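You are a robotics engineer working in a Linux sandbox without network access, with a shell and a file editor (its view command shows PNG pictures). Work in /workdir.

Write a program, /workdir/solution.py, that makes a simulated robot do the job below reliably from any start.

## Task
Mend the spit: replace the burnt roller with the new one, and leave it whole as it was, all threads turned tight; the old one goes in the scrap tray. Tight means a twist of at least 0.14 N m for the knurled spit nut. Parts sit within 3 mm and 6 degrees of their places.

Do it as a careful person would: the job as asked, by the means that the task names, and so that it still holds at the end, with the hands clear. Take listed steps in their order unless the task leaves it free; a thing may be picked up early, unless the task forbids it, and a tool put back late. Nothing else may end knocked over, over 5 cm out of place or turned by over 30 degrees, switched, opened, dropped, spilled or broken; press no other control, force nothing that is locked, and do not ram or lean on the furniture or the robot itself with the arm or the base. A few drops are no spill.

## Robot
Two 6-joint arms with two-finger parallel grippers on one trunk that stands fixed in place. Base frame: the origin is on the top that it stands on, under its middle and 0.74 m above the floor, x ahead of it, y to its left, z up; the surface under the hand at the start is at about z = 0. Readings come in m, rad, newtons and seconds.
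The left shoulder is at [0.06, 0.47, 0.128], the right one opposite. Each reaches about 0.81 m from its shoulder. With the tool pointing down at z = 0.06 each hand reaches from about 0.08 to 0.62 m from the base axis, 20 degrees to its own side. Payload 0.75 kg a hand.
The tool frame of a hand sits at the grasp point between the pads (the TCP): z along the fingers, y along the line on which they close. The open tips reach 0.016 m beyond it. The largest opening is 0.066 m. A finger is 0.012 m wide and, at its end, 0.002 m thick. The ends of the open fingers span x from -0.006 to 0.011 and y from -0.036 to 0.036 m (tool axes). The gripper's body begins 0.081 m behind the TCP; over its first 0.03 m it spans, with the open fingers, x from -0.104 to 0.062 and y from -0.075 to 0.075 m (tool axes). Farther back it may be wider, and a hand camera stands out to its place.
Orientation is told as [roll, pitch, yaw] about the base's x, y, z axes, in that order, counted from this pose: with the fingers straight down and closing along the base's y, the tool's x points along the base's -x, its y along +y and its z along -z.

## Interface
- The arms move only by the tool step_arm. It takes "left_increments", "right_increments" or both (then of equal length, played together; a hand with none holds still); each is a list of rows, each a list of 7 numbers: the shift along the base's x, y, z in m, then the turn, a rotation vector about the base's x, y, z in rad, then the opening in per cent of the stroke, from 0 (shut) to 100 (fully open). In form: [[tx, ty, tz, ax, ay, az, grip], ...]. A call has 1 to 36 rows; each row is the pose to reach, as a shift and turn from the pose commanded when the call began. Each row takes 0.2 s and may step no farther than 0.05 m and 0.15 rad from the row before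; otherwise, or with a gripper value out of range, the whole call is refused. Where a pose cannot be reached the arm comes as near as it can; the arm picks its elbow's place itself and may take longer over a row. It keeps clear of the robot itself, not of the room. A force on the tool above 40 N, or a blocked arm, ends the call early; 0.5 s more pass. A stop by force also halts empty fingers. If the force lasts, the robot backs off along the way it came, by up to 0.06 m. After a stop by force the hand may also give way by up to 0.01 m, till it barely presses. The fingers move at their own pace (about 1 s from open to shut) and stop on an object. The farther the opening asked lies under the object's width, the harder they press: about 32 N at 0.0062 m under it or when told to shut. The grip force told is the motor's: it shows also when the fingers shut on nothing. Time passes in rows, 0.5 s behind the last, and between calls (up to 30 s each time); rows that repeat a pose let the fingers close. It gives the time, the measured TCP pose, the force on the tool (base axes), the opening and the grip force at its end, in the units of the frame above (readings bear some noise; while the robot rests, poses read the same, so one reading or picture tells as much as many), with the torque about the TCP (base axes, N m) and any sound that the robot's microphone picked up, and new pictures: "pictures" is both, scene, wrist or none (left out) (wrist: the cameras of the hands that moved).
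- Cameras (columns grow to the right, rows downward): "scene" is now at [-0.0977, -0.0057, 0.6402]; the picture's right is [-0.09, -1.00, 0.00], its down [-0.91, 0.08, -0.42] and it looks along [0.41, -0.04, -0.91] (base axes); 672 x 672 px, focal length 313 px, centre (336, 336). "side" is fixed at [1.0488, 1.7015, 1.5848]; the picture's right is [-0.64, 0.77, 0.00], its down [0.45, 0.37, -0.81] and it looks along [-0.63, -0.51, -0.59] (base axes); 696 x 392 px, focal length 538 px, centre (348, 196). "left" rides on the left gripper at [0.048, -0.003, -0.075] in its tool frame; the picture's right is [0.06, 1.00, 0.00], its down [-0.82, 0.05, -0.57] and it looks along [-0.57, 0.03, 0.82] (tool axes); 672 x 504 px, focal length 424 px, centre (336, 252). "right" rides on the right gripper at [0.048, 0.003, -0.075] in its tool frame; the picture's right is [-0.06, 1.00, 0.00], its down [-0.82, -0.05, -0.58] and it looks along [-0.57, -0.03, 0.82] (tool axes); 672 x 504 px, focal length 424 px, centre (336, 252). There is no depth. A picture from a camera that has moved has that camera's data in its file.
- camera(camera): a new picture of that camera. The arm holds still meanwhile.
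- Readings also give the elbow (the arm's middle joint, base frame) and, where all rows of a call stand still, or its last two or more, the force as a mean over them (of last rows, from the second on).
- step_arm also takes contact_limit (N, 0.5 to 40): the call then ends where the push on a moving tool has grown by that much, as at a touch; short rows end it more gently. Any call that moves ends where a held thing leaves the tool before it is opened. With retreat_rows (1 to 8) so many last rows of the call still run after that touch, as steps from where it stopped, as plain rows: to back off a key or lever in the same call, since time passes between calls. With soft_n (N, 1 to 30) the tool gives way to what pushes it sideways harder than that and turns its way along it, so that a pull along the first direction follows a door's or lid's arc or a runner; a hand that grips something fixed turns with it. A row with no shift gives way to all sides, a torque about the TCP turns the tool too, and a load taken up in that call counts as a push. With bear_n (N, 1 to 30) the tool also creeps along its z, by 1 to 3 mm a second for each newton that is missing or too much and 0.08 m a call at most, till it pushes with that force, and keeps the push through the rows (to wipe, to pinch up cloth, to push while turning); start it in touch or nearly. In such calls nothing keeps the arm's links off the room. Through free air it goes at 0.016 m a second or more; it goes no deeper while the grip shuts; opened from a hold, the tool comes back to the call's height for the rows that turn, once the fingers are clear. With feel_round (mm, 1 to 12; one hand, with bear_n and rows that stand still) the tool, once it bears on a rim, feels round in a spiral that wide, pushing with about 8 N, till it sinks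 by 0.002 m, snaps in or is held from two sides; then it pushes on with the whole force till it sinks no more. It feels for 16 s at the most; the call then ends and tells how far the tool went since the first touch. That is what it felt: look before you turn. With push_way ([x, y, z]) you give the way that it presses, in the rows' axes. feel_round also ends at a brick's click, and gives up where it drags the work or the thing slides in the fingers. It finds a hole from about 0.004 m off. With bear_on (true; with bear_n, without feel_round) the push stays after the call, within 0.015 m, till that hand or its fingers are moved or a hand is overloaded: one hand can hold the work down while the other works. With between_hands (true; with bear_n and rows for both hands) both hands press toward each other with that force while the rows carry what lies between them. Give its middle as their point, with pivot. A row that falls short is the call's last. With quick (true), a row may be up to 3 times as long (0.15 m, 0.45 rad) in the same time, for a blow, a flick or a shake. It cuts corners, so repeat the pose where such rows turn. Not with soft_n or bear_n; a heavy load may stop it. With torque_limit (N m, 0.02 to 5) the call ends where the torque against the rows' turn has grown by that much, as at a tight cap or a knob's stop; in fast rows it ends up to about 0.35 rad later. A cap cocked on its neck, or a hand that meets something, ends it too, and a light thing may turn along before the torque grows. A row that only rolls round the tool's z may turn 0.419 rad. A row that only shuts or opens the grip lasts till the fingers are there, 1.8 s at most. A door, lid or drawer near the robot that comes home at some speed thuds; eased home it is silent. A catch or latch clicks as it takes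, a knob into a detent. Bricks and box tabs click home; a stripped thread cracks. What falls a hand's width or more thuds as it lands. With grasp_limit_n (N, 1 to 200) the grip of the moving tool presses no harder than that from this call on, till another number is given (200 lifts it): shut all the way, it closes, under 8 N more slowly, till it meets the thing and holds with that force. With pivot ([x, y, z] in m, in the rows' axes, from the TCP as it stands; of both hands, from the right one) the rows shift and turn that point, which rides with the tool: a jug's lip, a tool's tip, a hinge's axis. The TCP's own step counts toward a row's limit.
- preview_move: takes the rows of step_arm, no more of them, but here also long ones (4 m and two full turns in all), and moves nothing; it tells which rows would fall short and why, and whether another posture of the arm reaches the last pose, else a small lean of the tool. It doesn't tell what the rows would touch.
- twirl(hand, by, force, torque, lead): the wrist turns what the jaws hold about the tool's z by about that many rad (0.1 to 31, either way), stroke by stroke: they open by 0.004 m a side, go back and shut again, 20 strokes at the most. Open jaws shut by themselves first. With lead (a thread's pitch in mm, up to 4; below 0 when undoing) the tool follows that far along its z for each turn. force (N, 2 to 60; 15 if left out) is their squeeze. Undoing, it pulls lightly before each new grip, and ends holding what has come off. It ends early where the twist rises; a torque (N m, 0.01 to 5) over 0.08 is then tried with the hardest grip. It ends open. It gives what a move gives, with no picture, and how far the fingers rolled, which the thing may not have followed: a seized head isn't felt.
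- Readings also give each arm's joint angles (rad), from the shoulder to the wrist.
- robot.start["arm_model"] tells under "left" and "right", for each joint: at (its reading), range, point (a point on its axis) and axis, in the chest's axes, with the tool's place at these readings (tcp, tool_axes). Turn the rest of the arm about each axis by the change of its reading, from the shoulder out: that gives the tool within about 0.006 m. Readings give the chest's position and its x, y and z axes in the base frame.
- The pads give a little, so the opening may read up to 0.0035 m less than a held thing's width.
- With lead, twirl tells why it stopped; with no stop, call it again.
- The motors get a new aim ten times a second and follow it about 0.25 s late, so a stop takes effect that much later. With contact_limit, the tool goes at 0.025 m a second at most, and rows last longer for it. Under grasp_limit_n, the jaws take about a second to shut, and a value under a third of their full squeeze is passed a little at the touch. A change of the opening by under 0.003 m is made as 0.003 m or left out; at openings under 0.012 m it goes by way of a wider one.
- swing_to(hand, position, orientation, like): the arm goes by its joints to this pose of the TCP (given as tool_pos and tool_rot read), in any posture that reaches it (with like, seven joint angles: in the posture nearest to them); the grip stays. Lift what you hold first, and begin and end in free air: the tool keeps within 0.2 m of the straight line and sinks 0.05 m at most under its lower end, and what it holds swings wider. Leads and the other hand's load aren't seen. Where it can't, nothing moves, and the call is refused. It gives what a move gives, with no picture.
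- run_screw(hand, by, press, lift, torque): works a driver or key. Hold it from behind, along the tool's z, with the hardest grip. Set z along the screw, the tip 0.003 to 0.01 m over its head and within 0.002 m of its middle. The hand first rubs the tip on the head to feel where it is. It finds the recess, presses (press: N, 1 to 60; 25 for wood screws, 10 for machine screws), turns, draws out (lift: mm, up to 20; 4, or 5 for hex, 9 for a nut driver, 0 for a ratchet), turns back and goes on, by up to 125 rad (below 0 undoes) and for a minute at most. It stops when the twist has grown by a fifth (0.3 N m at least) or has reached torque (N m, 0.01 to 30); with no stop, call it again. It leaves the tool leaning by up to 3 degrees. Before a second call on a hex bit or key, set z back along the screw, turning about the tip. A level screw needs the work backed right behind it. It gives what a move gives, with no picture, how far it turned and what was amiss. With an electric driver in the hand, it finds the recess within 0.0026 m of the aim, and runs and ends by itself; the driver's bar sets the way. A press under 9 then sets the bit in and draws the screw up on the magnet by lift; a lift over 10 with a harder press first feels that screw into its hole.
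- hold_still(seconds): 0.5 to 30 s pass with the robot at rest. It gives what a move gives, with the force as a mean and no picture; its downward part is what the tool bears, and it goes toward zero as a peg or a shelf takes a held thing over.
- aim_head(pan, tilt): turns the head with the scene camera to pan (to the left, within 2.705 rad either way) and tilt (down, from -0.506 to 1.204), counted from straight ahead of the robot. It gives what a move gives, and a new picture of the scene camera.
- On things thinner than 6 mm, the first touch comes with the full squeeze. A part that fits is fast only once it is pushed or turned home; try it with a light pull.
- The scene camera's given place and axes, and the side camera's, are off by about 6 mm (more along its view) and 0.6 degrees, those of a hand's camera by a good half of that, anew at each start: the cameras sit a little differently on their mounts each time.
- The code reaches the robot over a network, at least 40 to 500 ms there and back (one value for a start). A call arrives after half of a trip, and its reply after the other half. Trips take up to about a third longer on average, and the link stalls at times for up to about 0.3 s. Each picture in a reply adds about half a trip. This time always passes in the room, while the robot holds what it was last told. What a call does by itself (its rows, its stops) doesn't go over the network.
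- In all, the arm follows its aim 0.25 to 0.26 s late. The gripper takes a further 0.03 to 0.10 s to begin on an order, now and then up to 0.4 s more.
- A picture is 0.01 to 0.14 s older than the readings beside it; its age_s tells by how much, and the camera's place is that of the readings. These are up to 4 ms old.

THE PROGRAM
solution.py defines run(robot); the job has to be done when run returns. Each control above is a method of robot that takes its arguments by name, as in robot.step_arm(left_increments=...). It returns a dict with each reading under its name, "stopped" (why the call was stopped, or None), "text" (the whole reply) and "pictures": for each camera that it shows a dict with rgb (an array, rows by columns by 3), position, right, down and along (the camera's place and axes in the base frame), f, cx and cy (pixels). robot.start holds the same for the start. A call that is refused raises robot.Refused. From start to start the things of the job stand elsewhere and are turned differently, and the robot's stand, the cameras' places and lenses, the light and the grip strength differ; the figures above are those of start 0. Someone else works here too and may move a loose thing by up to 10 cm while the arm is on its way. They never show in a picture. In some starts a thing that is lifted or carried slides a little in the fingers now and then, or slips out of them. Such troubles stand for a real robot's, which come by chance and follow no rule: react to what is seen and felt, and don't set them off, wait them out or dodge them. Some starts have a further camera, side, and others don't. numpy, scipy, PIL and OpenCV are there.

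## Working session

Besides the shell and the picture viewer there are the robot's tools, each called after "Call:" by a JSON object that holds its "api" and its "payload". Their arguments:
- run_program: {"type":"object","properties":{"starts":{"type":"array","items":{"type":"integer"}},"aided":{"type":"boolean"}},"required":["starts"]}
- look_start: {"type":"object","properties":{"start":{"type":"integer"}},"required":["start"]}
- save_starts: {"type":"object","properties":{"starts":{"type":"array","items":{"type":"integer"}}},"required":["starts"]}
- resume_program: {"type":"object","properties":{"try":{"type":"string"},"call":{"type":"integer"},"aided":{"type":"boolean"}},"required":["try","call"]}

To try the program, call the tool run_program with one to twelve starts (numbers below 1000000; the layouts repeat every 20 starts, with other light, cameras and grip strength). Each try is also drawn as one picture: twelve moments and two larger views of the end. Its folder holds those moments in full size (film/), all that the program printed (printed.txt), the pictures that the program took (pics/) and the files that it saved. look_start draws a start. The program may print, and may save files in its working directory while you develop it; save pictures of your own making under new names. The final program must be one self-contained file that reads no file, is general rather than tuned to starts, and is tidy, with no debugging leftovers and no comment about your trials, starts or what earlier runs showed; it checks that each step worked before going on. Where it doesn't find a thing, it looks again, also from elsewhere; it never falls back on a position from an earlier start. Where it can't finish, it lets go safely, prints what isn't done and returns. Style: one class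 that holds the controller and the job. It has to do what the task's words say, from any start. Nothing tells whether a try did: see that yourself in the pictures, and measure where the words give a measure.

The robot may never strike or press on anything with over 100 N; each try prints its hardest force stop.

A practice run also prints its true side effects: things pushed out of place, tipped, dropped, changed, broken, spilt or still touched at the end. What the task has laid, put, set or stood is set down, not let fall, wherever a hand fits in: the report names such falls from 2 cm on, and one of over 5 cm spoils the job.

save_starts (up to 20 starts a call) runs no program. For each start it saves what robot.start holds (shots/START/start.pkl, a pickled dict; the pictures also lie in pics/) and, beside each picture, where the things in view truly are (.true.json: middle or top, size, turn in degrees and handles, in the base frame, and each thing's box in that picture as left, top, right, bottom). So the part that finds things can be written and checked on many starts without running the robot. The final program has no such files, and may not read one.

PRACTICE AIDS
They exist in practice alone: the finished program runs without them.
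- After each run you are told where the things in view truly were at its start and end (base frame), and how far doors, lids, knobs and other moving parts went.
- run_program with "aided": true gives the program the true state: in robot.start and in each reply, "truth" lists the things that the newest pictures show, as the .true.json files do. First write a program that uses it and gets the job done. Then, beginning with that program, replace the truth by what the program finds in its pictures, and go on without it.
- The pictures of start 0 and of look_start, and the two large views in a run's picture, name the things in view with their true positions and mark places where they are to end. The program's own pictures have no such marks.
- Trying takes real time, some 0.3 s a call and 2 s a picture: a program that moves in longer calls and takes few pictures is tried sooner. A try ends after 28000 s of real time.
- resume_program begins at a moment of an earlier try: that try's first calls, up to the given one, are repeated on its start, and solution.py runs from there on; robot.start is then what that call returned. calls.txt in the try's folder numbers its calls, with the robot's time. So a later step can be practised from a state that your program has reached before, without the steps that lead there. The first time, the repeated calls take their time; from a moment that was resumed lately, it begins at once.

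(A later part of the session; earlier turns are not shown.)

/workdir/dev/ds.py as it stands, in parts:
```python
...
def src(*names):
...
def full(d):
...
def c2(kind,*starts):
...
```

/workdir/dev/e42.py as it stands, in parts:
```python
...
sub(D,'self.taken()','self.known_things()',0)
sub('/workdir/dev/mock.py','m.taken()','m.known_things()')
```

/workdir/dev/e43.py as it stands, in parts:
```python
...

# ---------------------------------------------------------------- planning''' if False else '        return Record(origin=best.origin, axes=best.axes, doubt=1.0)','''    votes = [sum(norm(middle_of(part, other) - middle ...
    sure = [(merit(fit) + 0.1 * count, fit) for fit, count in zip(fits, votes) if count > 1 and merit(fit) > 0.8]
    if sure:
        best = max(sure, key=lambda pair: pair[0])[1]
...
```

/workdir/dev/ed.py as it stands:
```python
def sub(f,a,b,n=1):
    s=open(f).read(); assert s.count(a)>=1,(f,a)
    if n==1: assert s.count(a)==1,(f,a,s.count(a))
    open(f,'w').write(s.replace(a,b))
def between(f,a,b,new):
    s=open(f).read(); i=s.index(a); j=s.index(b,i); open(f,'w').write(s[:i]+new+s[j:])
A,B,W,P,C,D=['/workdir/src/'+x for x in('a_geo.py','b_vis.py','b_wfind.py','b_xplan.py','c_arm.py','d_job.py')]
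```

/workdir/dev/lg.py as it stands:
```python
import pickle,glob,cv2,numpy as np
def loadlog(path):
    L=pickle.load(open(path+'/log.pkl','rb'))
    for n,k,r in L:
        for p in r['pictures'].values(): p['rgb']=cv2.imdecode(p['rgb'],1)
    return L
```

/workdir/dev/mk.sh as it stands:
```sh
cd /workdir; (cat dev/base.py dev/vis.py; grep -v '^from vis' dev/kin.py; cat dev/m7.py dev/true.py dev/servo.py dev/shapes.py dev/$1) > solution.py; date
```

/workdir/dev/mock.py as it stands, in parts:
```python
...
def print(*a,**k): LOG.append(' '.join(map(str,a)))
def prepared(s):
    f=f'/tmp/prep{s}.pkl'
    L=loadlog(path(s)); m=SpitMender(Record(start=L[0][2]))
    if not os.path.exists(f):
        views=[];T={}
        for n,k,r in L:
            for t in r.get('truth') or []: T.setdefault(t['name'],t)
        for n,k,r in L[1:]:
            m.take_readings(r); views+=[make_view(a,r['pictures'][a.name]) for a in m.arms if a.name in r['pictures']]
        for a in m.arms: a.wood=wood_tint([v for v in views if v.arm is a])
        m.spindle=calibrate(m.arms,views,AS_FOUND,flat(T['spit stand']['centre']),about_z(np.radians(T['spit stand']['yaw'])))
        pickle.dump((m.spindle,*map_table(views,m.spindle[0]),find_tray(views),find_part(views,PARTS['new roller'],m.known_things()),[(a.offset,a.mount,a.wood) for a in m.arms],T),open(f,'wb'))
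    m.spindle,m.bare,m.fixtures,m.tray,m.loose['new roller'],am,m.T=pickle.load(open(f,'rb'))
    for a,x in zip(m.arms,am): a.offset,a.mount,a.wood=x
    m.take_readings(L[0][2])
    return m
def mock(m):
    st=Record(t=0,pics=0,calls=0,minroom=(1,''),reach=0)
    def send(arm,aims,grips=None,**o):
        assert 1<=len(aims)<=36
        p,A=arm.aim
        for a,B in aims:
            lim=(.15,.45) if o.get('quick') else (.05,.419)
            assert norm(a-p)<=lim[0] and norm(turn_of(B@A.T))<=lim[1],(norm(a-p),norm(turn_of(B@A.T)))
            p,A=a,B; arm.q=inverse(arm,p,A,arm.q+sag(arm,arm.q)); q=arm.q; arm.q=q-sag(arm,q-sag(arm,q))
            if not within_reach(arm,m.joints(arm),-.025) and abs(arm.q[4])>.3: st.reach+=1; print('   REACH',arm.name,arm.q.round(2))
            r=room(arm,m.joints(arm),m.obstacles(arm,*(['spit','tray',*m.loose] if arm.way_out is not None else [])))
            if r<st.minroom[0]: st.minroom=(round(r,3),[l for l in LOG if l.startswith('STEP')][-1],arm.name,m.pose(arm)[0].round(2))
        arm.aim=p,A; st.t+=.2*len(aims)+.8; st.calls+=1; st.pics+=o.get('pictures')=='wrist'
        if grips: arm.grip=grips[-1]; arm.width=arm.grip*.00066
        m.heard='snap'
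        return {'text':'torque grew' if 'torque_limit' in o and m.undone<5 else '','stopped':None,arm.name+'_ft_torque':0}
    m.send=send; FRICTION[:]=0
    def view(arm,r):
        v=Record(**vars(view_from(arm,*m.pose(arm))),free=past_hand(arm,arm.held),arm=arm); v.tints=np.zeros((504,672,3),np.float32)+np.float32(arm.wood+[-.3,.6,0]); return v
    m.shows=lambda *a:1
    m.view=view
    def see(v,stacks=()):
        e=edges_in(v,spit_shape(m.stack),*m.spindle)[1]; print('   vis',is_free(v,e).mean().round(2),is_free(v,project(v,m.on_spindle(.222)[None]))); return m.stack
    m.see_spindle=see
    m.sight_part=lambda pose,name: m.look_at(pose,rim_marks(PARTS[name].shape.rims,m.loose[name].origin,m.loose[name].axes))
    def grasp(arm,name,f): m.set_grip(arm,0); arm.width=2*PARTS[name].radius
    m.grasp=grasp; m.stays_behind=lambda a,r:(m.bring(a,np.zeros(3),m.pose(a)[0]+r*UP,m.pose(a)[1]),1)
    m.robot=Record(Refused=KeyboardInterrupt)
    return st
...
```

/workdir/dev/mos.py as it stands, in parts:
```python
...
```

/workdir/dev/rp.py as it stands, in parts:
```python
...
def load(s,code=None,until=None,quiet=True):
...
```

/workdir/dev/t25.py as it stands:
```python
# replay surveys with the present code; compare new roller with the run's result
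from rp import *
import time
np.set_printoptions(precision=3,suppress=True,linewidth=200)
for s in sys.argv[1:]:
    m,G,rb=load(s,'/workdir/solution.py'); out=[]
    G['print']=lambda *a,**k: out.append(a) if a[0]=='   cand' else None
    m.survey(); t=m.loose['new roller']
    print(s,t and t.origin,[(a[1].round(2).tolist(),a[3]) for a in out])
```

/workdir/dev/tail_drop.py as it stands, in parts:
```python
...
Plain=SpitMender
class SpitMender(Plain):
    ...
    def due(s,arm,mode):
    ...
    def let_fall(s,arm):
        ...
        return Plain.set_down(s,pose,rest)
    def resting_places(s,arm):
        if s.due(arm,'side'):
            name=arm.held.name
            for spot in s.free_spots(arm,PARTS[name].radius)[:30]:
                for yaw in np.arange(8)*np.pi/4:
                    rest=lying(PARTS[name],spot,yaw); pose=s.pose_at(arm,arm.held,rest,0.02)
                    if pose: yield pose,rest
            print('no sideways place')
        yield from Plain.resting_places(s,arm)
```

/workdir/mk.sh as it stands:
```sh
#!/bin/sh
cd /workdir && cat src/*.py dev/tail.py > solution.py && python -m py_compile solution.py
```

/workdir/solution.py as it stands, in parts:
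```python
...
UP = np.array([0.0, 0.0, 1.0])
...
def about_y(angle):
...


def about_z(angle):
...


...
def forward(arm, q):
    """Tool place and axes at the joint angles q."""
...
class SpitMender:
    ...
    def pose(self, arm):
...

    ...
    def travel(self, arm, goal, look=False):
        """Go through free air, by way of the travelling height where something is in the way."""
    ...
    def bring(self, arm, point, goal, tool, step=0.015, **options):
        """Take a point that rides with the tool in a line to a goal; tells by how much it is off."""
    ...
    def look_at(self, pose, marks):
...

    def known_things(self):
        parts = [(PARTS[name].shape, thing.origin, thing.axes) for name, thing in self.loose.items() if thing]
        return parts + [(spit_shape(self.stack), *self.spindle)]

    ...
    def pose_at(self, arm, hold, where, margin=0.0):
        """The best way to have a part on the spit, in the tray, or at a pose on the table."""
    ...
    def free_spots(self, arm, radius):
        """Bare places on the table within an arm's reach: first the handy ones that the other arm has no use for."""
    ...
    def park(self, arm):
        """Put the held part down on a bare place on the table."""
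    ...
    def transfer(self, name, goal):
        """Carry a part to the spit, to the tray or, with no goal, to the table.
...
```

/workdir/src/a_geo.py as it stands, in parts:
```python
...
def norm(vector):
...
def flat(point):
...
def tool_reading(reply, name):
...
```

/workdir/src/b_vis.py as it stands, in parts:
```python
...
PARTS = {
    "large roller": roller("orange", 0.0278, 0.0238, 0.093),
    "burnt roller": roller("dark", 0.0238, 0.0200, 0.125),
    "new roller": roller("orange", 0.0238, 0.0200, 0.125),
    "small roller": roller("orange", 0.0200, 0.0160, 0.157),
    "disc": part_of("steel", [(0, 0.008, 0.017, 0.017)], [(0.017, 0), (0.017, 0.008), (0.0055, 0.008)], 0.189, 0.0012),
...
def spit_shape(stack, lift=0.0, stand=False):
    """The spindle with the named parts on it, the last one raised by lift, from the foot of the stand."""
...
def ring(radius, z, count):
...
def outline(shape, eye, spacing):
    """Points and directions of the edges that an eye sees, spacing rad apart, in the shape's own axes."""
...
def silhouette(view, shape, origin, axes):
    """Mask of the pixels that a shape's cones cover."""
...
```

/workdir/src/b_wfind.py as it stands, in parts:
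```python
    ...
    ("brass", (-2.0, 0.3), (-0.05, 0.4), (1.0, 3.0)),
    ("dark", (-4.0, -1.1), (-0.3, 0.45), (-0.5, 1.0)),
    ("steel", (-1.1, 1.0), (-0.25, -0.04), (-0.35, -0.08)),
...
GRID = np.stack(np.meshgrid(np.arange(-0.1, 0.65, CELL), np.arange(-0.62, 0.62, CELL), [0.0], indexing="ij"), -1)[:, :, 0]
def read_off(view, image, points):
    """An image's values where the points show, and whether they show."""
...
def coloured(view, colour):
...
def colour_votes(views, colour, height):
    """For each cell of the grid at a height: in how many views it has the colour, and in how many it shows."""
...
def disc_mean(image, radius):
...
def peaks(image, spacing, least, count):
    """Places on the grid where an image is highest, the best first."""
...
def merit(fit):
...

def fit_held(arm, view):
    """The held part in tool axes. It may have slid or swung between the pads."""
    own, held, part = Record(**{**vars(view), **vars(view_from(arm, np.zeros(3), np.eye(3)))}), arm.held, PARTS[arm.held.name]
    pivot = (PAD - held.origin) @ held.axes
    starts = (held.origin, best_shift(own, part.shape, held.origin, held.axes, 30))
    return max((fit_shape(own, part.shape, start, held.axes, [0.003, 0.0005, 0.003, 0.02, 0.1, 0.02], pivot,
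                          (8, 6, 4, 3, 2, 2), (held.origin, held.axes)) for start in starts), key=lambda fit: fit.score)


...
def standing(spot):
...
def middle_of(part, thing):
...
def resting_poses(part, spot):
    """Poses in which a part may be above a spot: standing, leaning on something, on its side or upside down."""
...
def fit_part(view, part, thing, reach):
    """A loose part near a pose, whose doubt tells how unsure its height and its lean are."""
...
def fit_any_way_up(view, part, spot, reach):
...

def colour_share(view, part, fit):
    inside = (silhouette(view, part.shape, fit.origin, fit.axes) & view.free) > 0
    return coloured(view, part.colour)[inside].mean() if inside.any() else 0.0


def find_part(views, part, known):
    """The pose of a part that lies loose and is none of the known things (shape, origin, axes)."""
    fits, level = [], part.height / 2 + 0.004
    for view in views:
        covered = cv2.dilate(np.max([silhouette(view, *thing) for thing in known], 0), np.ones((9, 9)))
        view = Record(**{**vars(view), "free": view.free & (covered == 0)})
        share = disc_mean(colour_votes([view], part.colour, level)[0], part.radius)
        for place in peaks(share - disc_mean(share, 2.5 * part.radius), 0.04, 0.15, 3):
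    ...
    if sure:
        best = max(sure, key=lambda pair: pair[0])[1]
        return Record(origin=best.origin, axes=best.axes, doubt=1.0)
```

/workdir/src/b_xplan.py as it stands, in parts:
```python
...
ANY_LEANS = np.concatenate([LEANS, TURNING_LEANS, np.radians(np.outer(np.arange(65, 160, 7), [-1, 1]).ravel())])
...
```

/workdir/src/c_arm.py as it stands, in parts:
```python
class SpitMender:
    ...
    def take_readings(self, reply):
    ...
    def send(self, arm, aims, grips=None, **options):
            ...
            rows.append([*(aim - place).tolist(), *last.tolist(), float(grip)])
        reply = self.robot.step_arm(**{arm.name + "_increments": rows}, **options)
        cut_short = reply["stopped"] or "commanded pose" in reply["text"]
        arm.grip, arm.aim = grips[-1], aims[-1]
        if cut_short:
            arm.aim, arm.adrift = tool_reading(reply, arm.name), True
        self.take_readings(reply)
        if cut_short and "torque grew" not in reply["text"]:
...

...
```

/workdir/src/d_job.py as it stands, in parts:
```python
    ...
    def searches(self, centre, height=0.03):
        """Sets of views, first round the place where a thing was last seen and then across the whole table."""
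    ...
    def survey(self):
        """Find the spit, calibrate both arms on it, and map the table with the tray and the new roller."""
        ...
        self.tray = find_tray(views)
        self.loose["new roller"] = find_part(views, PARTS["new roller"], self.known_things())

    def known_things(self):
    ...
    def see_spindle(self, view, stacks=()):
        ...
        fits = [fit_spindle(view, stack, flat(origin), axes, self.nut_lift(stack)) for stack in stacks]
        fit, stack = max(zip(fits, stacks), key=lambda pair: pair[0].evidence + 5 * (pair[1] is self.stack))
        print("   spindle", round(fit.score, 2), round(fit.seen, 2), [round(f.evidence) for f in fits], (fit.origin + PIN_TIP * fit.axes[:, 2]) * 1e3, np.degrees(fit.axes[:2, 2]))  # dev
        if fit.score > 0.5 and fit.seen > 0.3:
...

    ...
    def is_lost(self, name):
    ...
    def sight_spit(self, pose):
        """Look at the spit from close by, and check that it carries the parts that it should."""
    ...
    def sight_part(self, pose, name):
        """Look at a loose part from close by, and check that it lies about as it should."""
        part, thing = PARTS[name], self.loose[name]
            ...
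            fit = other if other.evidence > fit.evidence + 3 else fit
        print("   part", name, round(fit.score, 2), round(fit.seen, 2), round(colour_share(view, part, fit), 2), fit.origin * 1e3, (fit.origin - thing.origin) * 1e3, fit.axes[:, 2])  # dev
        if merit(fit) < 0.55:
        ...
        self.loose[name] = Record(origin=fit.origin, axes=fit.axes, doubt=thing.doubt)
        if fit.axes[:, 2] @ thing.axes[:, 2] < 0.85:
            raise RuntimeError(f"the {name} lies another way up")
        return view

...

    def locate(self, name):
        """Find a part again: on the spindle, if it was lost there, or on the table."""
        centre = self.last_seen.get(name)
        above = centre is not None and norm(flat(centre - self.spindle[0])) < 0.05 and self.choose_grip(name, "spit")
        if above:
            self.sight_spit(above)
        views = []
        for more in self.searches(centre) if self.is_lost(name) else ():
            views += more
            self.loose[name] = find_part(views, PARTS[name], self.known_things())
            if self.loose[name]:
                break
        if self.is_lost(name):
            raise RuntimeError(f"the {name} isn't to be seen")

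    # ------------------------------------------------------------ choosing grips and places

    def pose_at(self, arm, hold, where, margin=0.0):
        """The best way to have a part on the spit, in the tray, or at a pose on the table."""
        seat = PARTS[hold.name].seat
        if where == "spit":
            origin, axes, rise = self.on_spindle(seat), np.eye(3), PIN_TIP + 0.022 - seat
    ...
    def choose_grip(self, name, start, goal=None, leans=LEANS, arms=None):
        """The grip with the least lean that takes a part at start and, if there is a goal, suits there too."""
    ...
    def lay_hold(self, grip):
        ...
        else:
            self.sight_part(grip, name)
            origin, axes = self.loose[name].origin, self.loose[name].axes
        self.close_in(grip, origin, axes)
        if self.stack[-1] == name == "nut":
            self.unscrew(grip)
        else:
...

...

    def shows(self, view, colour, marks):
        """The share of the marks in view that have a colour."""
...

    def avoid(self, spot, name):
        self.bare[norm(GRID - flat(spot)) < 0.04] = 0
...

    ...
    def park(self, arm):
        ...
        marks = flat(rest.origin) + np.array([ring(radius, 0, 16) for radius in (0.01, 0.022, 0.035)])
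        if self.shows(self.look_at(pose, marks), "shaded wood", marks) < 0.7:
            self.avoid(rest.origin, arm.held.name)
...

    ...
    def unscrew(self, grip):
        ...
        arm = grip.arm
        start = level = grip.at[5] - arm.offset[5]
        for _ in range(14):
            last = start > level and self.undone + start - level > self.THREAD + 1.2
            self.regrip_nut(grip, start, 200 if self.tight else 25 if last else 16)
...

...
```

View /workdir/v/a.png

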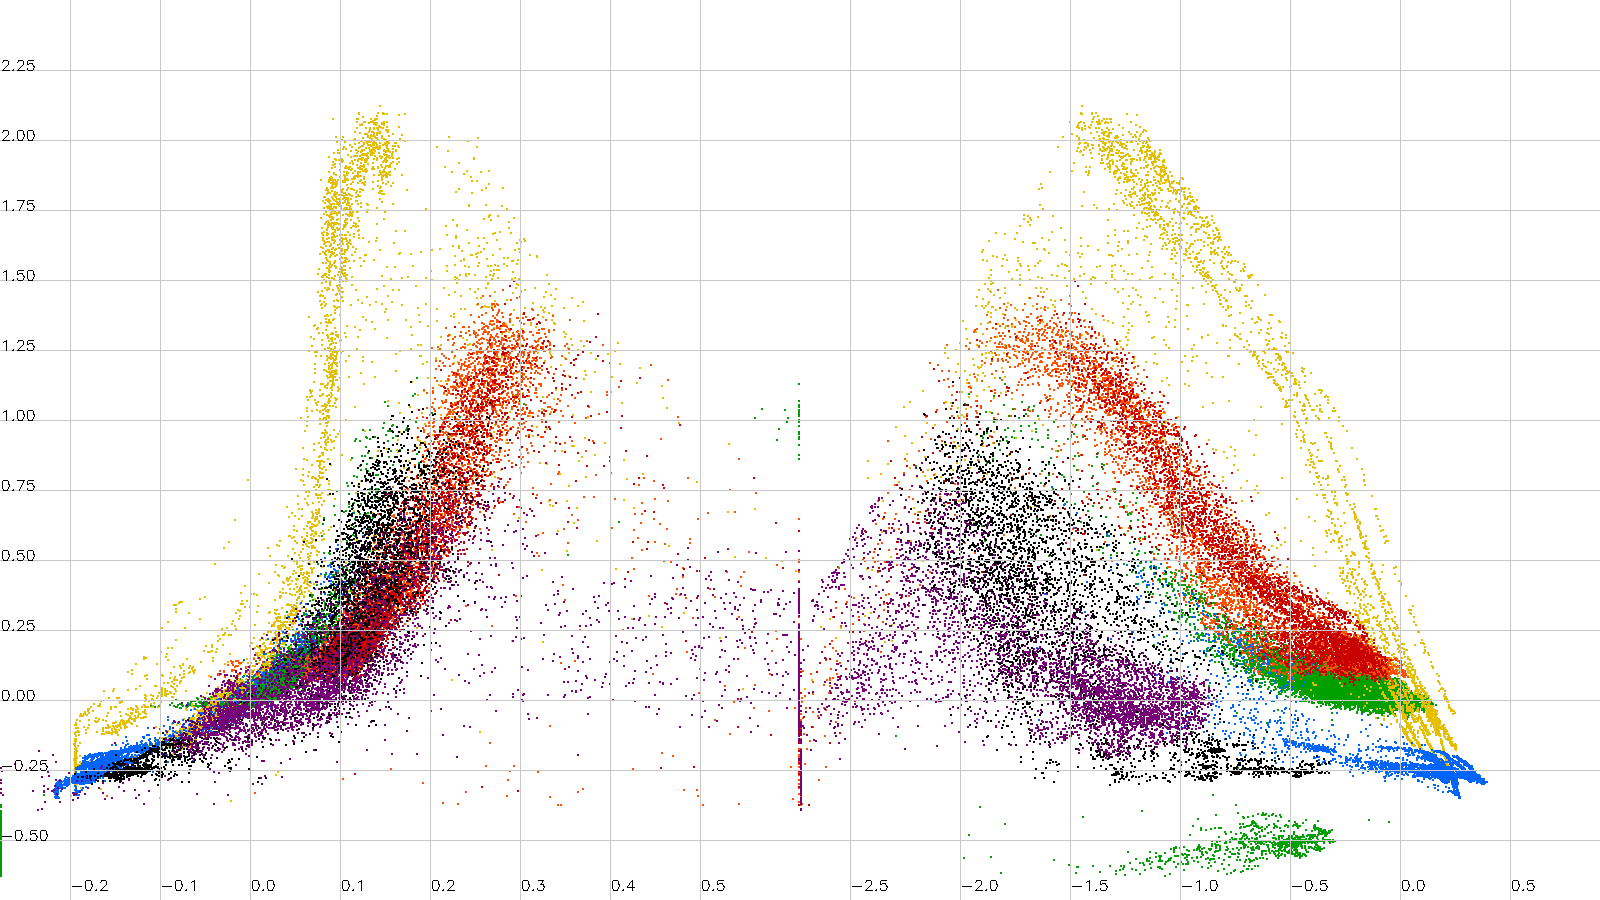

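```bash
cd /workdir/dev && cat > e45.py <<'EOF'
from ed import *
sub(W,'''    ("dark", (-4.0''','''    ("brass", (-0.4, 0.4), (-0.2, 0.09), (0.25, 1.0)),  # in glare
    ("dark", (-4.0''')
between(W,'def find_part(views','''

# ---------------------------------------------------------------- planning''' if False else '        return Record(origin=best.origin, axes=best.axes, doubt=1.0)','''def without(view, things):
    """A view in which the given things (shape, origin, axes) are masked."""
    covered = cv2.dilate(np.max([silhouette(view, *thing) for thing in things], 0), np.ones((9, 9)))
    return Record(**{**vars(view), "free": view.free & (covered == 0)})


def find_part(views, part, known):
    """The pose of a loose part: a patch of its colour at the same place in several views, with its outline."""
    views = [without(view, known) for view in views]
    shares, shown = zip(*(colour_votes([view], part.colour, part.height / 2 + 0.004) for view in views))
    patches = np.array([ndimage.maximum_filter(disc_mean(share, part.radius) - disc_mean(share, 2.5 * part.radius), 3)
                        for share in shares])
    found = []
    for place in peaks(patches.sum(0) / (np.sum(shown, 0) + 1), 0.04, 0.12, 5):
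        strengths = patches.reshape(len(views), -1)[:, norm(GRID - place).argmin()]
        fits = [fit_any_way_up(views[index], part, place, 12) for index in np.argsort(-strengths)[:4] if strengths[index] > 0.1]
        best = max(fits, key=lambda fit: fit.evidence, default=None)
        merits = [merit(fit) for fit in fits if norm(middle_of(part, fit) - middle_of(part, best)) < 0.025 and merit(fit) > 0.6]
        print("   cand", place, round((patches.sum(0) / (np.sum(shown, 0) + 1)).flat[norm(GRID - place).argmin()], 2), np.sort(strengths)[::-1][:4].round(2), np.round(merits, 2), best and (best.axes[:, 2], round(best.evidence)))  # dev
        if len(merits) > 1 and max(merits) > 0.75:
            found.append((sum(merits) + strengths.max(), best))
    if found:
        best = max(found, key=lambda pair: pair[0])[1]
''')
sub(W,'''def fit_held(arm, view):''','''def shows(view, colour, marks):
    """The share of the marks in view that have a colour."""
    share, seen = read_off(view, coloured(view, colour), marks)
    print("   shows", colour, share[seen].sum() / max(seen.sum(), 1), seen.mean())  # dev
    return share[seen].sum() / max(seen.sum(), 1)


def fit_held(arm, view):''')
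between(D,'    def shows(self','    def avoid(','')
sub(D,'self.shows(','shows(',0)
sub(D,'''        fit, stack = max(zip(fits, stacks), key=lambda pair: pair[0].evidence + 5 * (pair[1] is self.stack))
''','''        for fit, stack in zip(fits, stacks):
            fit.evidence += 5 * (stack is self.stack)
            if stack[-1] == "cap":  # a loose cap sits askew, so its colour counts as well
                fit.evidence += 60 * shows(view, "dark", ring(0.007, 0.212, 16)[None] @ fit.axes.T + fit.origin) - 25
        fit, stack = max(zip(fits, stacks), key=lambda pair: pair[0].evidence)
''')
sub('/workdir/dev/mock.py',"    m.shows=lambda *a:1","    globals()['shows']=lambda *a:1")
EOF
python e45.py; cat >> rp.py <<'EOF'
def at(s,code=None):
    """model after the survey, and a function giving the view at a call"""
    m,G,rb=load(s); m.survey(); L=rb.L
    def view(n):
        r=L[n][2]; m.take_readings(r); arm=[a for a in m.arms if a.name in r['pictures']][0]
        return G['make_view'](arm,r['pictures'][arm.name])
    return m,view
EOF
cat > t29.py <<'EOF'
from ds import *
exec(src()); import builtins,time; print=builtins.print
np.set_printoptions(precision=2)
for s,o in c2('find'):
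    if s=='166' or len(o['views'])>8: continue
    known=[(PARTS[n].shape,t.origin,t.axes) for n,t in o['loose'].items() if t]+[(spit_shape(o['stack']),*o['spindle'])]
    print('==',s,o['n'],o['name'],len(o['views'])); t=time.time()
    r=find_part([full(v) for v in o['views']],PARTS[o['name']],known); print('   ->',r and r.origin,round(time.time()-t,1))
EOF
python t29.py
```

```text
== 120 198 new roller 4
   cand [0.19 0.02 0.  ] 0.37 [0.53 0.5  0.5  0.33] [0.9  0.9  0.9  0.91] (array([0.01, 0.01, 1.  ]), 24)
   cand [ 0.18 -0.43  0.  ] 0.31 [0.55 0.54 0.13 0.  ] [0.69 0.69] (array([ 1.  ,  0.  , -0.07]), 9)
   cand [ 0.21 -0.4   0.  ] 0.23 [0.47 0.44 0.02 0.  ] [] (array([ 1.  ,  0.02, -0.09]), 0)
   cand [ 0.25 -0.36  0.  ] 0.2 [ 0.47  0.32  0.04 -0.01] [] (array([ 0.26, -0.26,  0.93]), 2)
   cand [ 0.34 -0.28  0.  ] 0.2 [0.48 0.42 0.07 0.01] [] (array([ 0.71,  0.69, -0.13]), 2)
   -> [0.18 0.01 0.  ] 2.6
== 120 229 small roller 4
   cand [ 0.29 -0.08  0.  ] 0.39 [0.65 0.54 0.48 0.31] [0.82 0.91 0.91 0.91] (array([ 0.01, -0.03,  1.  ]), 21)
   cand [0.2  0.49 0.  ] 0.29 [ 0.58  0.    0.   -0.  ] [] (array([ 0.71,  0.7 , -0.12]), 0)
   cand [ 0.44 -0.43  0.  ] 0.28 [0.28 0.   0.   0.  ] [] (array([0.35, 0.02, 0.94]), -2)
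   cand [ 0.47 -0.38  0.  ] 0.22 [ 0.44  0.    0.   -0.  ] [] (array([-0.71, -0.7 , -0.11]), -3)
   cand [0.64 0.16 0.  ] 0.22 [0.44 0.   0.   0.  ] [] (array([ 0.71, -0.69, -0.11]), 2)
   -> [ 0.28 -0.08  0.  ] 1.5
== 137 159 burnt roller 4
   cand [0.13 0.43 0.  ] 0.39 [ 0.4  0.  -0.  -0. ] [] (array([ 0.91, -0.39, -0.12]), -1)
   cand [0.15 0.14 0.  ] 0.36 [0.52 0.5  0.44 0.32] [1.   0.8  0.98 0.96] (array([0.  , 0.02, 1.  ]), 30)
   cand [0.15 0.47 0.  ] 0.35 [ 0.4   0.   -0.   -0.05] [] (array([ 0.01, -0.99, -0.13]), -2)
   cand [-0.1  -0.42  0.  ] 0.33 [0.65 0.   0.   0.  ] [] (array([-0.71,  0.7 , -0.12]), 0)
   cand [-0.03 -0.02  0.  ] 0.32 [0.43 0.37 0.16 0.  ] [0.7] (array([-0.  , -0.35,  0.93]), 9)
   -> [0.14 0.14 0.  ] 1.7
== 138 198 disc 4
   cand [0.34 0.   0.  ] 0.61 [0.8  0.78 0.77 0.71] [0.95 1.   0.94 0.91] (array([-0.  ,  0.01,  1.  ]), 23)
   cand [0.01 0.04 0.  ] 0.39 [ 0.43  0.35  0.   -0.  ] [] (array([ 1.  ,  0.  , -0.01]), 5)
   cand [ 0.21 -0.12  0.  ] 0.37 [0.57 0.47 0.44 0.38] [0.7  0.67] (array([ 0.68,  0.73, -0.04]), 11)
   cand [ 0.62 -0.41  0.  ] 0.37 [0.37 0.   0.   0.  ] [] (array([ 0.24, -0.23,  0.94]), 2)
   cand [0.04 0.01 0.  ] 0.33 [ 0.42  0.24 -0.   -0.  ] [] (array([ 0.34, -0.  ,  0.94]), 0)
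   -> [0.35 0.   0.  ] 1.9
== 161 43 cap 4
   cand [ 0.52 -0.49  0.  ] 0.34 [0.34 0.   0.   0.  ] [] (array([-0.,  0.,  1.]), 0)
   cand [0.17 0.08 0.  ] 0.34 [0.18 0.14 0.01 0.  ] [] (array([-0.,  0.,  1.]), 0)
   cand [0.08 0.39 0.  ] 0.29 [0.29 0.   0.   0.  ] [] (array([ 0.,  0., -1.]), 0)
   cand [0.12 0.39 0.  ] 0.27 [0.27 0.   0.   0.  ] [] (array([ 0., -1.,  0.]), 1)
   cand [0.04 0.39 0.  ] 0.26 [0.26 0.   0.   0.  ] [] (array([-1.  ,  0.01,  0.  ]), 1)
   -> None 1.1
== 161 48 cap 8
   cand [0.17 0.08 0.  ] 0.37 [0.18 0.14 0.03 0.01] [] (array([-0.,  0.,  1.]), 0)
   cand [0.16 0.44 0.  ] 0.37 [0.37 0.   0.   0.  ] [] (array([0.35, 0.01, 0.94]), 1)
   cand [0.14 0.51 0.  ] 0.35 [0.35 0.   0.   0.  ] [] (array([-0.24,  0.24,  0.94]), 0)
   cand [ 0.52 -0.49  0.  ] 0.34 [0.34 0.   0.   0.  ] [] (array([-0.,  0.,  1.]), 0)
   cand [-0.07  0.53  0.  ] 0.33 [0.18 0.1  0.05 0.  ] [] (array([-0.92, -0.38, -0.01]), 2)
   -> None 1.4
== 167 138 small roller 4
   cand [0.09 0.62 0.  ] 0.32 [ 0.64  0.    0.   -0.01] [] (array([ 0.72,  0.69, -0.13]), 3)
   cand [0.34 0.34 0.  ] 0.28 [0.46 0.44 0.3  0.19] [0.85 0.98 0.84 0.91] (array([0.02, 0.01, 1.  ]), 24)
   cand [ 0.64 -0.27  0.  ] 0.23 [ 0.47  0.    0.   -0.  ] [0.7] (array([-0.92, -0.38, -0.1 ]), 8)
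   cand [-0.1   0.33  0.  ] 0.18 [ 0.37  0.   -0.   -0.  ] [] (array([ 0.38, -0.91, -0.15]), 4)
   cand [ 0.23 -0.37  0.  ] 0.17 [ 0.35  0.    0.   -0.  ] [0.63] (array([-0.99, -0.01, -0.15]), 6)
   -> [0.33 0.33 0.  ] 1.7
== 168 43 cap 4
   cand [ 0.34 -0.08  0.  ] 0.34 [0.21 0.07 0.03 0.02] [] (array([ 1.  , -0.  ,  0.01]), 0)
   cand [0.17 0.41 0.  ] 0.23 [0.38 0.33 0.   0.  ] [0.63] (array([-0.38, -0.92,  0.  ]), 3)
   cand [0.07 0.36 0.  ] 0.22 [0.33 0.18 0.16 0.  ] [0.75] (array([-0.39,  0.92,  0.01]), 4)
   cand [ 0.46 -0.01  0.  ] 0.22 [0.38 0.38 0.34 0.  ] [0.83 0.63] (array([ 0.,  0., -1.]), 7)
   cand [ 0.32 -0.28  0.  ] 0.22 [0.29 0.15 0.   0.  ] [0.71 0.73] (array([-1.  ,  0.  ,  0.05]), 6)
   -> [0.49 0.01 0.03] 2.2
== 168 48 cap 8
   cand [ 0.34 -0.04  0.  ] 0.73 [0.29 0.23 0.16 0.05] [] (array([-0.01,  0.01, -1.  ]), 0)
   cand [ 0.34 -0.08  0.  ] 0.34 [0.21 0.07 0.03 0.02] [] (array([ 1.  , -0.  ,  0.01]), 0)
   cand [ 0.46 -0.01  0.  ] 0.25 [0.38 0.38 0.32 0.31] [0.71 0.64] (array([ 0.02, -0.34,  0.94]), 6)
   cand [0.17 0.41 0.  ] 0.23 [0.38 0.33 0.   0.  ] [0.63] (array([-0.38, -0.92,  0.  ]), 3)
   cand [0.47 0.03 0.  ] 0.23 [0.36 0.36 0.35 0.33] [0.68 0.67] (array([-1.  ,  0.02, -0.01]), 5)
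   -> None 2.9
== 168 137 disc 4
   cand [ 0.38 -0.19  0.  ] 0.55 [0.71 0.71 0.68 0.67] [0.88 0.95 0.89 0.95] (array([ 0.24, -0.25,  0.94]), 21)
   cand [ 0.3  -0.08  0.  ] 0.48 [ 0.18  0.17  0.14 -0.01] [] (array([-0.  ,  0.33,  0.95]), 0)
   cand [0.15 0.51 0.  ] 0.46 [0.57 0.36 0.   0.  ] [] (array([ 1.  ,  0.01, -0.01]), 0)
   cand [ 0.01 -0.03  0.  ] 0.45 [0.56 0.34 0.   0.  ] [] (array([-0.41, -0.91, -0.01]), 4)
   cand [0.65 0.56 0.  ] 0.42 [ 0.42  0.   -0.   -0.  ] [] (array([ 0.24, -0.24,  0.94]), 0)
   -> [ 0.38 -0.19  0.  ] 2.1
== 168 286 cap 4
   cand [-0.03 -0.53  0.  ] 0.19 [0.32 0.19 0.07 0.  ] [0.71] (array([0., 1., 0.]), 4)
   cand [-0.07 -0.24  0.  ] 0.18 [0.35 0.2  0.   0.  ] [0.65 0.63] (array([0.92, 0.39, 0.01]), 4)
   cand [ 0.13 -0.48  0.  ] 0.18 [0.35 0.33 0.22 0.  ] [] (array([ 1.  , -0.02,  0.01]), 1)
   cand [ 0.04 -0.37  0.  ] 0.18 [0.28 0.23 0.2  0.  ] [] (array([ 0.92,  0.39, -0.  ]), 3)
   cand [-0.07 -0.41  0.  ] 0.16 [0.18 0.16 0.16 0.15] [0.76 0.61] (array([-0.01, -1.  ,  0.  ]), 7)
   -> [-0.08 -0.38  0.01] 2.9
== 168 286 cap 4
   cand [-0.03 -0.53  0.  ] 0.19 [0.32 0.19 0.07 0.  ] [0.71] (array([0., 1., 0.]), 4)
   cand [-0.07 -0.24  0.  ] 0.18 [0.35 0.2  0.   0.  ] [0.65 0.63] (array([0.92, 0.39, 0.01]), 4)
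   cand [ 0.13 -0.48  0.  ] 0.18 [0.35 0.33 0.22 0.  ] [] (array([ 1.  , -0.02,  0.01]), 1)
   cand [ 0.04 -0.37  0.  ] 0.18 [0.28 0.23 0.2  0.  ] [] (array([ 0.92,  0.39, -0.  ]), 3)
   cand [-0.07 -0.41  0.  ] 0.16 [0.18 0.16 0.16 0.15] [0.76 0.61] (array([-0.01, -1.  ,  0.  ]), 7)
   -> [-0.08 -0.38  0.01] 2.8
== 173 104 nut 4
   cand [ 0.24 -0.08  0.  ] 0.21 [0.58 0.04 0.   0.  ] [1.] (array([-0.01, -0.  ,  1.  ]), 16)
   -> None 0.3
== 173 109 nut 8
   cand [ 0.24 -0.08  0.  ] 0.33 [0.58 0.58 0.57 0.42] [0.94 1.   0.95 1.  ] (array([-0.02, -0.01,  1.  ]), 20)
   -> [ 0.24 -0.08  0.  ] 1.1
== 173 153 burnt roller 4
   cand [0.39 0.22 0.  ] 0.42 [0.67 0.52 0.51 0.41] [0.83 0.82 0.82 0.83] (array([ 0.79,  0.6 , -0.13]), 23)
   cand [0.12 0.4  0.  ] 0.32 [0.32 0.   0.   0.  ] [] (array([ 0.01, -0.99, -0.16]), 2)
   cand [-0.06  0.43  0.  ] 0.31 [0.61 0.   0.   0.  ] [] (array([-0.39, -0.92, -0.1 ]), 4)
   cand [ 0.35 -0.36  0.  ] 0.3 [ 0.37  0.23  0.   -0.  ] [] (array([ 0.99,  0.  , -0.12]), 4)
   cand [-0.01 -0.02  0.  ] 0.3 [ 0.48  0.41  0.   -0.  ] [0.68] (array([ 0.02, -0.01, -1.  ]), 9)
   -> [0.38 0.21 0.02] 1.9
== 173 196 disc 4
   cand [ 0.21 -0.02  0.  ] 0.69 [ 0.39  0.23  0.15 -0.08] [] (array([-0.94,  0.35, -0.03]), 0)
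   cand [0.16 0.01 0.  ] 0.64 [0.3  0.23 0.08 0.02] [] (array([ 0.71, -0.71,  0.  ]), -2)
   cand [0.23 0.02 0.  ] 0.63 [ 0.22  0.22  0.2  -0.01] [] (array([-0.71,  0.7 , -0.  ]), 0)
   cand [0.25 0.17 0.  ] 0.62 [0.79 0.77 0.77 0.77] [0.86 0.9  0.92 0.95] (array([0.  , 0.01, 1.  ]), 20)
   cand [0.02 0.02 0.  ] 0.42 [0.46 0.44 0.37 0.  ] [] (array([0.71, 0.7 , 0.01]), 2)
   -> [0.25 0.18 0.  ] 2.3
== 175 43 cap 4
   cand [ 0.01 -0.04  0.  ] 0.32 [0.37 0.26 0.   0.  ] [0.68 0.73] (array([1.  , 0.01, 0.01]), 4)
   cand [ 0.14 -0.02  0.  ] 0.26 [0.4  0.39 0.   0.  ] [0.83 0.78] (array([0.02, 0.02, 1.  ]), 6)
   cand [ 0.17 -0.43  0.  ] 0.25 [0.39 0.21 0.16 0.  ] [0.92 0.68] (array([0.71, 0.71, 0.  ]), 6)
   cand [-0.01  0.22  0.  ] 0.24 [0.32 0.16 0.   0.  ] [0.84] (array([-0.01, -0.34,  0.94]), 7)
   cand [-0.01  0.    0.  ] 0.23 [0.28 0.19 0.   0.  ] [0.76] (array([ 0.01, -0.  , -1.  ]), 5)
   -> [ 0.13 -0.02  0.  ] 1.7
== 175 48 cap 8
   cand [ 0.14 -0.02  0.  ] 0.36 [0.45 0.44 0.44 0.4 ] [0.82 0.87 0.92 0.83] (array([ 0.7 ,  0.71, -0.01]), 8)
   cand [-0.02 -0.    0.  ] 0.34 [0.38 0.25 0.2  0.19] [0.77 0.61 0.75] (array([-0.24,  0.24,  0.94]), 6)
   cand [0.03 0.21 0.  ] 0.28 [0.33 0.32 0.3  0.23] [0.63] (array([-0.01,  0.  ,  1.  ]), 3)
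   cand [ 0.17 -0.43  0.  ] 0.25 [0.39 0.21 0.16 0.  ] [0.92 0.68] (array([0.71, 0.71, 0.  ]), 6)
   cand [-0.01  0.22  0.  ] 0.23 [0.36 0.3  0.25 0.17] [0.9  0.95 0.82] (array([ 0.92,  0.38, -0.  ]), 11)
   -> [ 0.12 -0.03  0.01] 3.5
```

```bash
cd /workdir/dev && cat > e46.py <<'EOF'
from ed import *
between(W,'def find_part(views','''        best = max(found''','''def find_part(views, part, known, region):
    """The pose of a loose part in a region: a patch of its colour at one place in several views, with its outline."""
    views = [without(view, known) for view in views]
    shares, shown = zip(*(colour_votes([view], part.colour, part.height / 2 + 0.004) for view in views))
    patches = shown * np.array([ndimage.maximum_filter(disc_mean(share, part.radius) - disc_mean(share, 2.5 * part.radius), 3)
                                for share in shares])
    found = []
    for place in peaks(region * patches.sum(0) / (np.sum(shown, 0) + 2), 0.04, 0.1, 5):
        strengths = patches.reshape(len(views), -1)[:, norm(GRID - place).argmin()]
        fits = [fit_any_way_up(views[index], part, place, 12) for index in np.argsort(-strengths)[:4] if strengths[index] > 0.1]
        best = max(fits, key=lambda fit: fit.evidence)
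        merits = [merit(fit) for fit in fits if norm(middle_of(part, fit) - middle_of(part, best)) < 0.025 and merit(fit) > 0.6]
        print("   cand", place, np.sort(strengths)[::-1][:4].round(2), np.round(merits, 2), best.axes[:, 2], round(best.evidence))  # dev
        if len(merits) > 1 and max(merits) > 0.75:
            found.append((sum(merits) + 4 * strengths.max(), best))
    if found:
''')
between(W,'def colour_share(','def without(','')
sub(D,', round(colour_share(view, part, fit), 2)','')
sub(D,'''find_part(views, PARTS["new roller"], self.known_things())''','''find_part(views, PARTS["new roller"], self.known_things(), norm(GRID) > 0.07)''')
sub('/workdir/dev/mock.py','m.known_things()','m.known_things(),norm(GRID)>.07')
sub(D,'''        if fit.axes[:, 2] @ thing.axes[:, 2] < 0.85:
            raise RuntimeError(f"the {name} lies another way up")
''','')
sub(D,'''        """Look at a loose part from close by, and check that it lies about as it should."""''','''        """Look at a loose part from close by, and take its pose from that view."""''')
sub(D,'''            self.sight_part(grip, name)
            origin, axes = self.loose[name].origin, self.loose[name].axes
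''','''            self.sight_part(grip, name)
            origin, axes = self.loose[name].origin, self.loose[name].axes
            if axes[:, 2] @ grip.tool @ grip.hold.axes[:, 2] < 0.85:
                raise RuntimeError(f"the {name} lies another way up")
''')
between(D,'    def locate(self, name):','    # ------------------------------------------------------------ choosing','''    def locate(self, name):
        """Find a part again: on the spindle, if it was lost there, or on the table, where it gets a closer look."""
        part, centre, views, region = PARTS[name], self.last_seen.get(name), [], norm(GRID) > 0.07
        if centre is not None:
            above = norm(flat(centre - self.spindle[0])) < 0.05 and self.choose_grip(name, "spit")
            if above:
                self.sight_spit(above)
            places = [centre, self.spindle[0]] + ([self.tray.floor] if self.tray else [])
            region &= (self.bare > 0) | np.any([norm(GRID - flat(place)) < 0.1 for place in places], 0)
        for more in self.searches(centre) if self.is_lost(name) else ():
            views += more
            self.loose[name] = find_part(views, part, self.known_things(), region)
            if self.loose[name]:
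                above = self.choose_grip(name, standing(flat(middle_of(part, self.loose[name]))), leans=ANY_LEANS)
                if above:
                    self.sight_part(above, name)
                break
        if self.is_lost(name):
            raise RuntimeError(f"the {name} isn't to be seen")

''')
sub(C,'''        reply = self.robot.step_arm(**{arm.name + "_increments": rows}, **options)
        cut_short = reply["stopped"] or "commanded pose" in reply["text"]
        arm.grip, arm.aim = grips[-1], aims[-1]
        if cut_short:
            arm.aim, arm.adrift = tool_reading(reply, arm.name), True
''','''        arm.adrift = True
        reply = self.robot.step_arm(**{arm.name + "_increments": rows}, **options)
        cut_short = bool(reply["stopped"]) or "commanded pose" in reply["text"]
        arm.grip, arm.aim = grips[-1], tool_reading(reply, arm.name) if cut_short else aims[-1]
        arm.adrift = cut_short or "out of reach" in reply["text"]
''')
sub(D,'''        start = level = grip.at[5] - arm.offset[5]
''','''        level = grip.at[5] - arm.offset[5]
        start = min(level + 1.3, self.ROLL) if self.undone >= self.THREAD else level
''')
sub('/workdir/dev/t29.py','known); print',"known,(norm(GRID)>.07)&((o['bare']>0)|(norm(GRID-o['spindle'][0])<.1)|(norm(GRID-o['tray'].floor)<.1))); print")
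EOF
python e46.py; python t29.py | grep -v cand;  python t29.py | grep -A6 "cap" | head -60; cd ..; ./mk.sh; cd dev; cat > t30.py <<'EOF'
from rp import *
from ds import src
m,view=at('166'); exec(src()); print=builtins.print
v=view(198); part=PARTS['nut']
for p in resting_poses(part,np.array([.2715,.076,0]))[:10]:
    f=fit_part(v,part,p,24); print(p.axes[2,2].round(2),f.evidence,f.score,middle_of(part,f))
EOF
python t30.py
```

```text
== 120 198 new roller 4
   -> [0.18 0.01 0.  ] 3.2
== 120 229 small roller 4
   -> [ 0.28 -0.08  0.  ] 3.3
== 137 159 burnt roller 4
   -> [0.14 0.14 0.  ] 2.1
== 138 198 disc 4
   -> [0.35 0.   0.  ] 2.8
== 161 43 cap 4
   -> None 2.3
== 161 48 cap 8
   -> None 2.6
== 167 138 small roller 4
   -> [0.33 0.33 0.  ] 1.5
== 168 43 cap 4
   -> [-0.02  0.08  0.01] 2.8
== 168 48 cap 8
   -> None 3.1
== 168 137 disc 4
   -> [ 0.38 -0.19  0.  ] 3.5
== 168 286 cap 4
   -> None 1.5
== 168 286 cap 4
   -> None 1.5
== 173 104 nut 4
   -> None 0.4
== 173 109 nut 8
   -> [ 0.24 -0.08  0.  ] 1.2
== 173 153 burnt roller 4
   -> [0.38 0.21 0.02] 1.7
== 173 196 disc 4
   -> [0.25 0.18 0.  ] 3.3
== 175 43 cap 4
   -> [ 0.13 -0.02  0.  ] 2.2
== 175 48 cap 8
   -> [ 0.12 -0.03  0.01] 2.6
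== 161 43 cap 4
   cand [ 0.04 -0.36  0.  ] [0.3  0.29 0.26 0.  ] [] [0.71 0.7  0.  ] 3
   cand [-0.03 -0.41  0.  ] [0.26 0.26 0.19 0.  ] [0.67] [ 0.38  0.92 -0.01] 4
   cand [ 0.15 -0.41  0.  ] [0.25 0.25 0.   0.  ] [0.63] [0.71 0.71 0.  ] 3
   cand [0.24 0.2  0.  ] [0.24 0.19 0.16 0.  ] [0.73] [-0.71  0.7  -0.01] 6
   cand [ 0.11 -0.37  0.  ] [0.25 0.21 0.   0.  ] [] [-0.92  0.39 -0.  ] 2
   -> None 2.8
== 161 48 cap 8
   cand [0.07 0.03 0.  ] [0.47 0.38 0.33 0.17] [0.67 0.62 0.64] [ 0.23 -0.24  0.94] 4
   cand [ 0.04 -0.36  0.  ] [0.3  0.29 0.26 0.  ] [] [0.71 0.7  0.  ] 3
   cand [-0.03 -0.41  0.  ] [0.26 0.26 0.19 0.  ] [0.67] [ 0.38  0.92 -0.01] 4
   cand [0.13 0.38 0.  ] [0.3  0.25 0.   0.  ] [] [-0.39 -0.92  0.  ] 1
   cand [ 0.15 -0.41  0.  ] [0.25 0.25 0.   0.  ] [0.63] [0.71 0.71 0.  ] 3
   -> None 3.2
--
== 168 43 cap 4
   cand [0.17 0.41 0.  ] [0.38 0.33 0.   0.  ] [0.63] [-0.38 -0.92  0.  ] 3
   cand [ 0.34 -0.13  0.  ] [0.34 0.28 0.22 0.16] [] [-0.37 -0.93 -0.01] 3
   cand [-0.07  0.4   0.  ] [0.35 0.21 0.19 0.  ] [0.63] [-0.24  0.24  0.94] 3
   cand [0.08 0.36 0.  ] [0.36 0.17 0.   0.  ] [] [-0.   -0.35  0.94] 0
   cand [-0.01  0.08  0.  ] [0.36 0.28 0.02 0.  ] [0.79 0.7 ] [0.   0.35 0.94] 6
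   -> [-0.02  0.08  0.01] 3.0
== 168 48 cap 8
   cand [0.17 0.41 0.  ] [0.38 0.33 0.   0.  ] [0.63] [-0.38 -0.92  0.  ] 3
   cand [ 0.16 -0.41  0.  ] [0.42 0.25 0.21 0.  ] [] [-0.71  0.7   0.  ] 3
   cand [ 0.34 -0.03  0.  ] [0.45 0.27 0.18 0.05] [] [0.93 0.38 0.  ] -3
   cand [ 0.12 -0.36  0.  ] [0.29 0.24 0.23 0.  ] [0.63 0.67] [0.38 0.92 0.  ] 3
   cand [-0.07  0.4   0.  ] [0.35 0.21 0.19 0.  ] [0.63] [-0.24  0.24  0.94] 3
   -> None 3.3
--
== 168 286 cap 4
   cand [-0.07 -0.24  0.  ] [0.35 0.2  0.   0.  ] [0.65 0.63] [0.92 0.39 0.01] 4
   cand [-0.05 -0.41  0.  ] [0.26 0.19 0.17 0.14] [] [-0.01 -1.    0.03] 3
   cand [ 0.36 -0.15  0.  ] [0.31 0.   0.   0.  ] [0.67] [ 0.    1.   -0.01] 3
   -> None 1.4
== 168 286 cap 4
   cand [-0.07 -0.24  0.  ] [0.35 0.2  0.   0.  ] [0.65 0.63] [0.92 0.39 0.01] 4
   cand [-0.05 -0.41  0.  ] [0.26 0.19 0.17 0.14] [] [-0.01 -1.    0.03] 3
   cand [ 0.36 -0.15  0.  ] [0.31 0.   0.   0.  ] [0.67] [ 0.    1.   -0.01] 3
   -> None 1.2
== 173 104 nut 4
   cand [ 0.24 -0.08  0.  ] [0.58 0.04 0.   0.  ] [1.] [-0.01 -0.    1.  ] 16
--
== 175 43 cap 4
   cand [ 0.14 -0.02  0.  ] [0.4  0.39 0.   0.  ] [0.83 0.78] [0.02 0.02 1.  ] 6
   cand [ 0.13 -0.37  0.  ] [0.29 0.2  0.2  0.  ] [] [-0.38 -0.92  0.01] 2
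   cand [-0.08 -0.01  0.  ] [0.27 0.26 0.   0.  ] [0.92] [-0.39  0.92  0.  ] 6
   cand [ 0.17 -0.42  0.  ] [0.37 0.19 0.09 0.  ] [0.79 0.67] [0.71 0.71 0.  ] 5
   cand [ 0.08 -0.36  0.  ] [0.29 0.18 0.17 0.  ] [] [-0.92 -0.38 -0.  ] 2
   -> [ 0.13 -0.02  0.  ] 2.6
== 175 48 cap 8
   cand [ 0.14 -0.02  0.  ] [0.45 0.44 0.44 0.4 ] [0.82 0.87 0.92 0.83] [ 0.7   0.71 -0.01] 8
   cand [0.17 0.42 0.  ] [0.26 0.25 0.23 0.  ] [0.67] [-0.92 -0.38 -0.  ] 3
   cand [ 0.13 -0.37  0.  ] [0.29 0.2  0.2  0.  ] [] [-0.38 -0.92  0.01] 2
   cand [ 0.17 -0.42  0.  ] [0.37 0.19 0.09 0.  ] [0.79 0.67] [0.71 0.71 0.  ] 5
   cand [ 0.08 -0.36  0.  ] [0.29 0.18 0.17 0.  ] [] [-0.92 -0.38 -0.  ] 2
   -> [ 0.12 -0.03  0.01] 3.6
1.0 28.350000000000005 0.8181818181818182 [0.27 0.08 0.01]
0.94 -9.45 0.3333333333333333 [0.27 0.08 0.01]
0.94 -12.349999999999998 0.30120481927710846 [0.27 0.08 0.01]
0.94 -2.8999999999999995 0.4146341463414634 [0.27 0.08 0.01]
0.94 -8.45 0.345679012345679 [0.27 0.08 0.01]
0.94 10.150000000000002 0.589041095890411 [0.27 0.07 0.  ]
0.94 11.750000000000004 0.6307692307692307 [0.27 0.08 0.01]
0.94 6.150000000000001 0.5342465753424658 [0.27 0.08 0.01]
0.94 -5.55 0.379746835443038 [0.27 0.08 0.01]
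-1.0 36.29999999999998 0.7924528301886793 [0.27 0.08 0.01]
```

```bash
cd /workdir/dev && cat > e47.py <<'EOF'
from ed import *
sub(D,'self.known_things(), norm(GRID) > 0.07)','self.known_things(), self.off_robot())')
sub(D,'self.last_seen.get(name), [], norm(GRID) > 0.07','self.last_seen.get(name), [], self.off_robot()')
sub(D,'''    def known_things(self):''','''    def off_robot(self):
        return np.all([norm(GRID) > 0.07] + [norm(GRID - flat(arm.shoulder)) > 0.14 for arm in self.arms], 0)

    def known_things(self):''')
T='/workdir/dev/tail_drop.py'
between(T,'    def resting_places','zzz' if False else '        yield from Plain.resting_places(s,arm)','''    def park(s,arm):
        if s.due(arm,'tilt'):
            name=arm.held.name
            for h in(.04,.055,.07):
              for spot in s.free_spots(arm,.05)[:30]:
                for yaw in np.arange(8)*np.pi/4:
                    rest=Record(origin=spot+h*UP,axes=about_z(yaw)@about_y(1.25)); pose=s.pose_at(arm,arm.held,rest,0.02)
                    if pose:
                        s.travel(arm,pose.off); arm.way_out=forward(arm,pose.off)[0]; s.bring(arm,np.zeros(3),*forward(arm,pose.at)); print('tilted at',h); s.let_fall(arm)
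            print('no tilt place')
        name=arm.held.name; flip=s.due(arm,'flip')
        Plain.park(s,arm)
        if flip:
            t=s.loose[name]; s.loose[name]=Record(origin=t.origin+PARTS[name].height*UP,axes=about_y(np.pi),doubt=.1)
            sp=s.sight_part; s.sight_part=lambda pose,name:(s.look_at(pose,t.origin[None]),setattr(s,'sight_part',sp))
            s.transfer(name,'spit')
    def resting_places(s,arm):
''')
EOF
python e47.py; cat > plans1.py <<'EOF'
PLANS={1:[('cap','low'),('small roller','tilt')],3:[('nut','tilt'),('disc','tilt')],7:[('cap','tilt')],8:[('cap','high'),('nut','flip')],
 13:[('small roller','flip'),('nut','tilt')],15:[('cap','flip'),('small roller','tilt')],6:[('small roller','high'),('nut','carry')],11:[('cap','tilt'),('nut','low')]}
EOF
cd ..; cat src/*.py dev/tail.py dev/plans1.py dev/tail_drop.py > solution.py; python -m py_compile solution.py; cd dev; python t25.py 122 125 134 | cut -c1-30; python mock.py 100 102
```

```text
122 [ 0.46 -0.17  0.01] [([0.4
125 [0.14 0.3  0.  ] [([0.15, 
134 [0.08 0.22 0.01] [([0.08, 
100 True t 542 pics 55 reach 6 room (np.float64(-0.013), "STEP transfer ('disc', 'spit')", 'right', array([ 0.14, -0.09,  0.25])) cpu 3 r6 r6 r6 r6 r6 l9 l6 r6 r6 r6 r6 r6 r6 []
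101 True t 487 pics 49 reach 4 room (np.float64(-0.013), "STEP transfer ('disc', 'spit')", 'left', array([0.14, 0.05, 0.25])) cpu 2 l9 l9 l9 l9 l9 l9 l9 l9 l9 l9 l9 []
```

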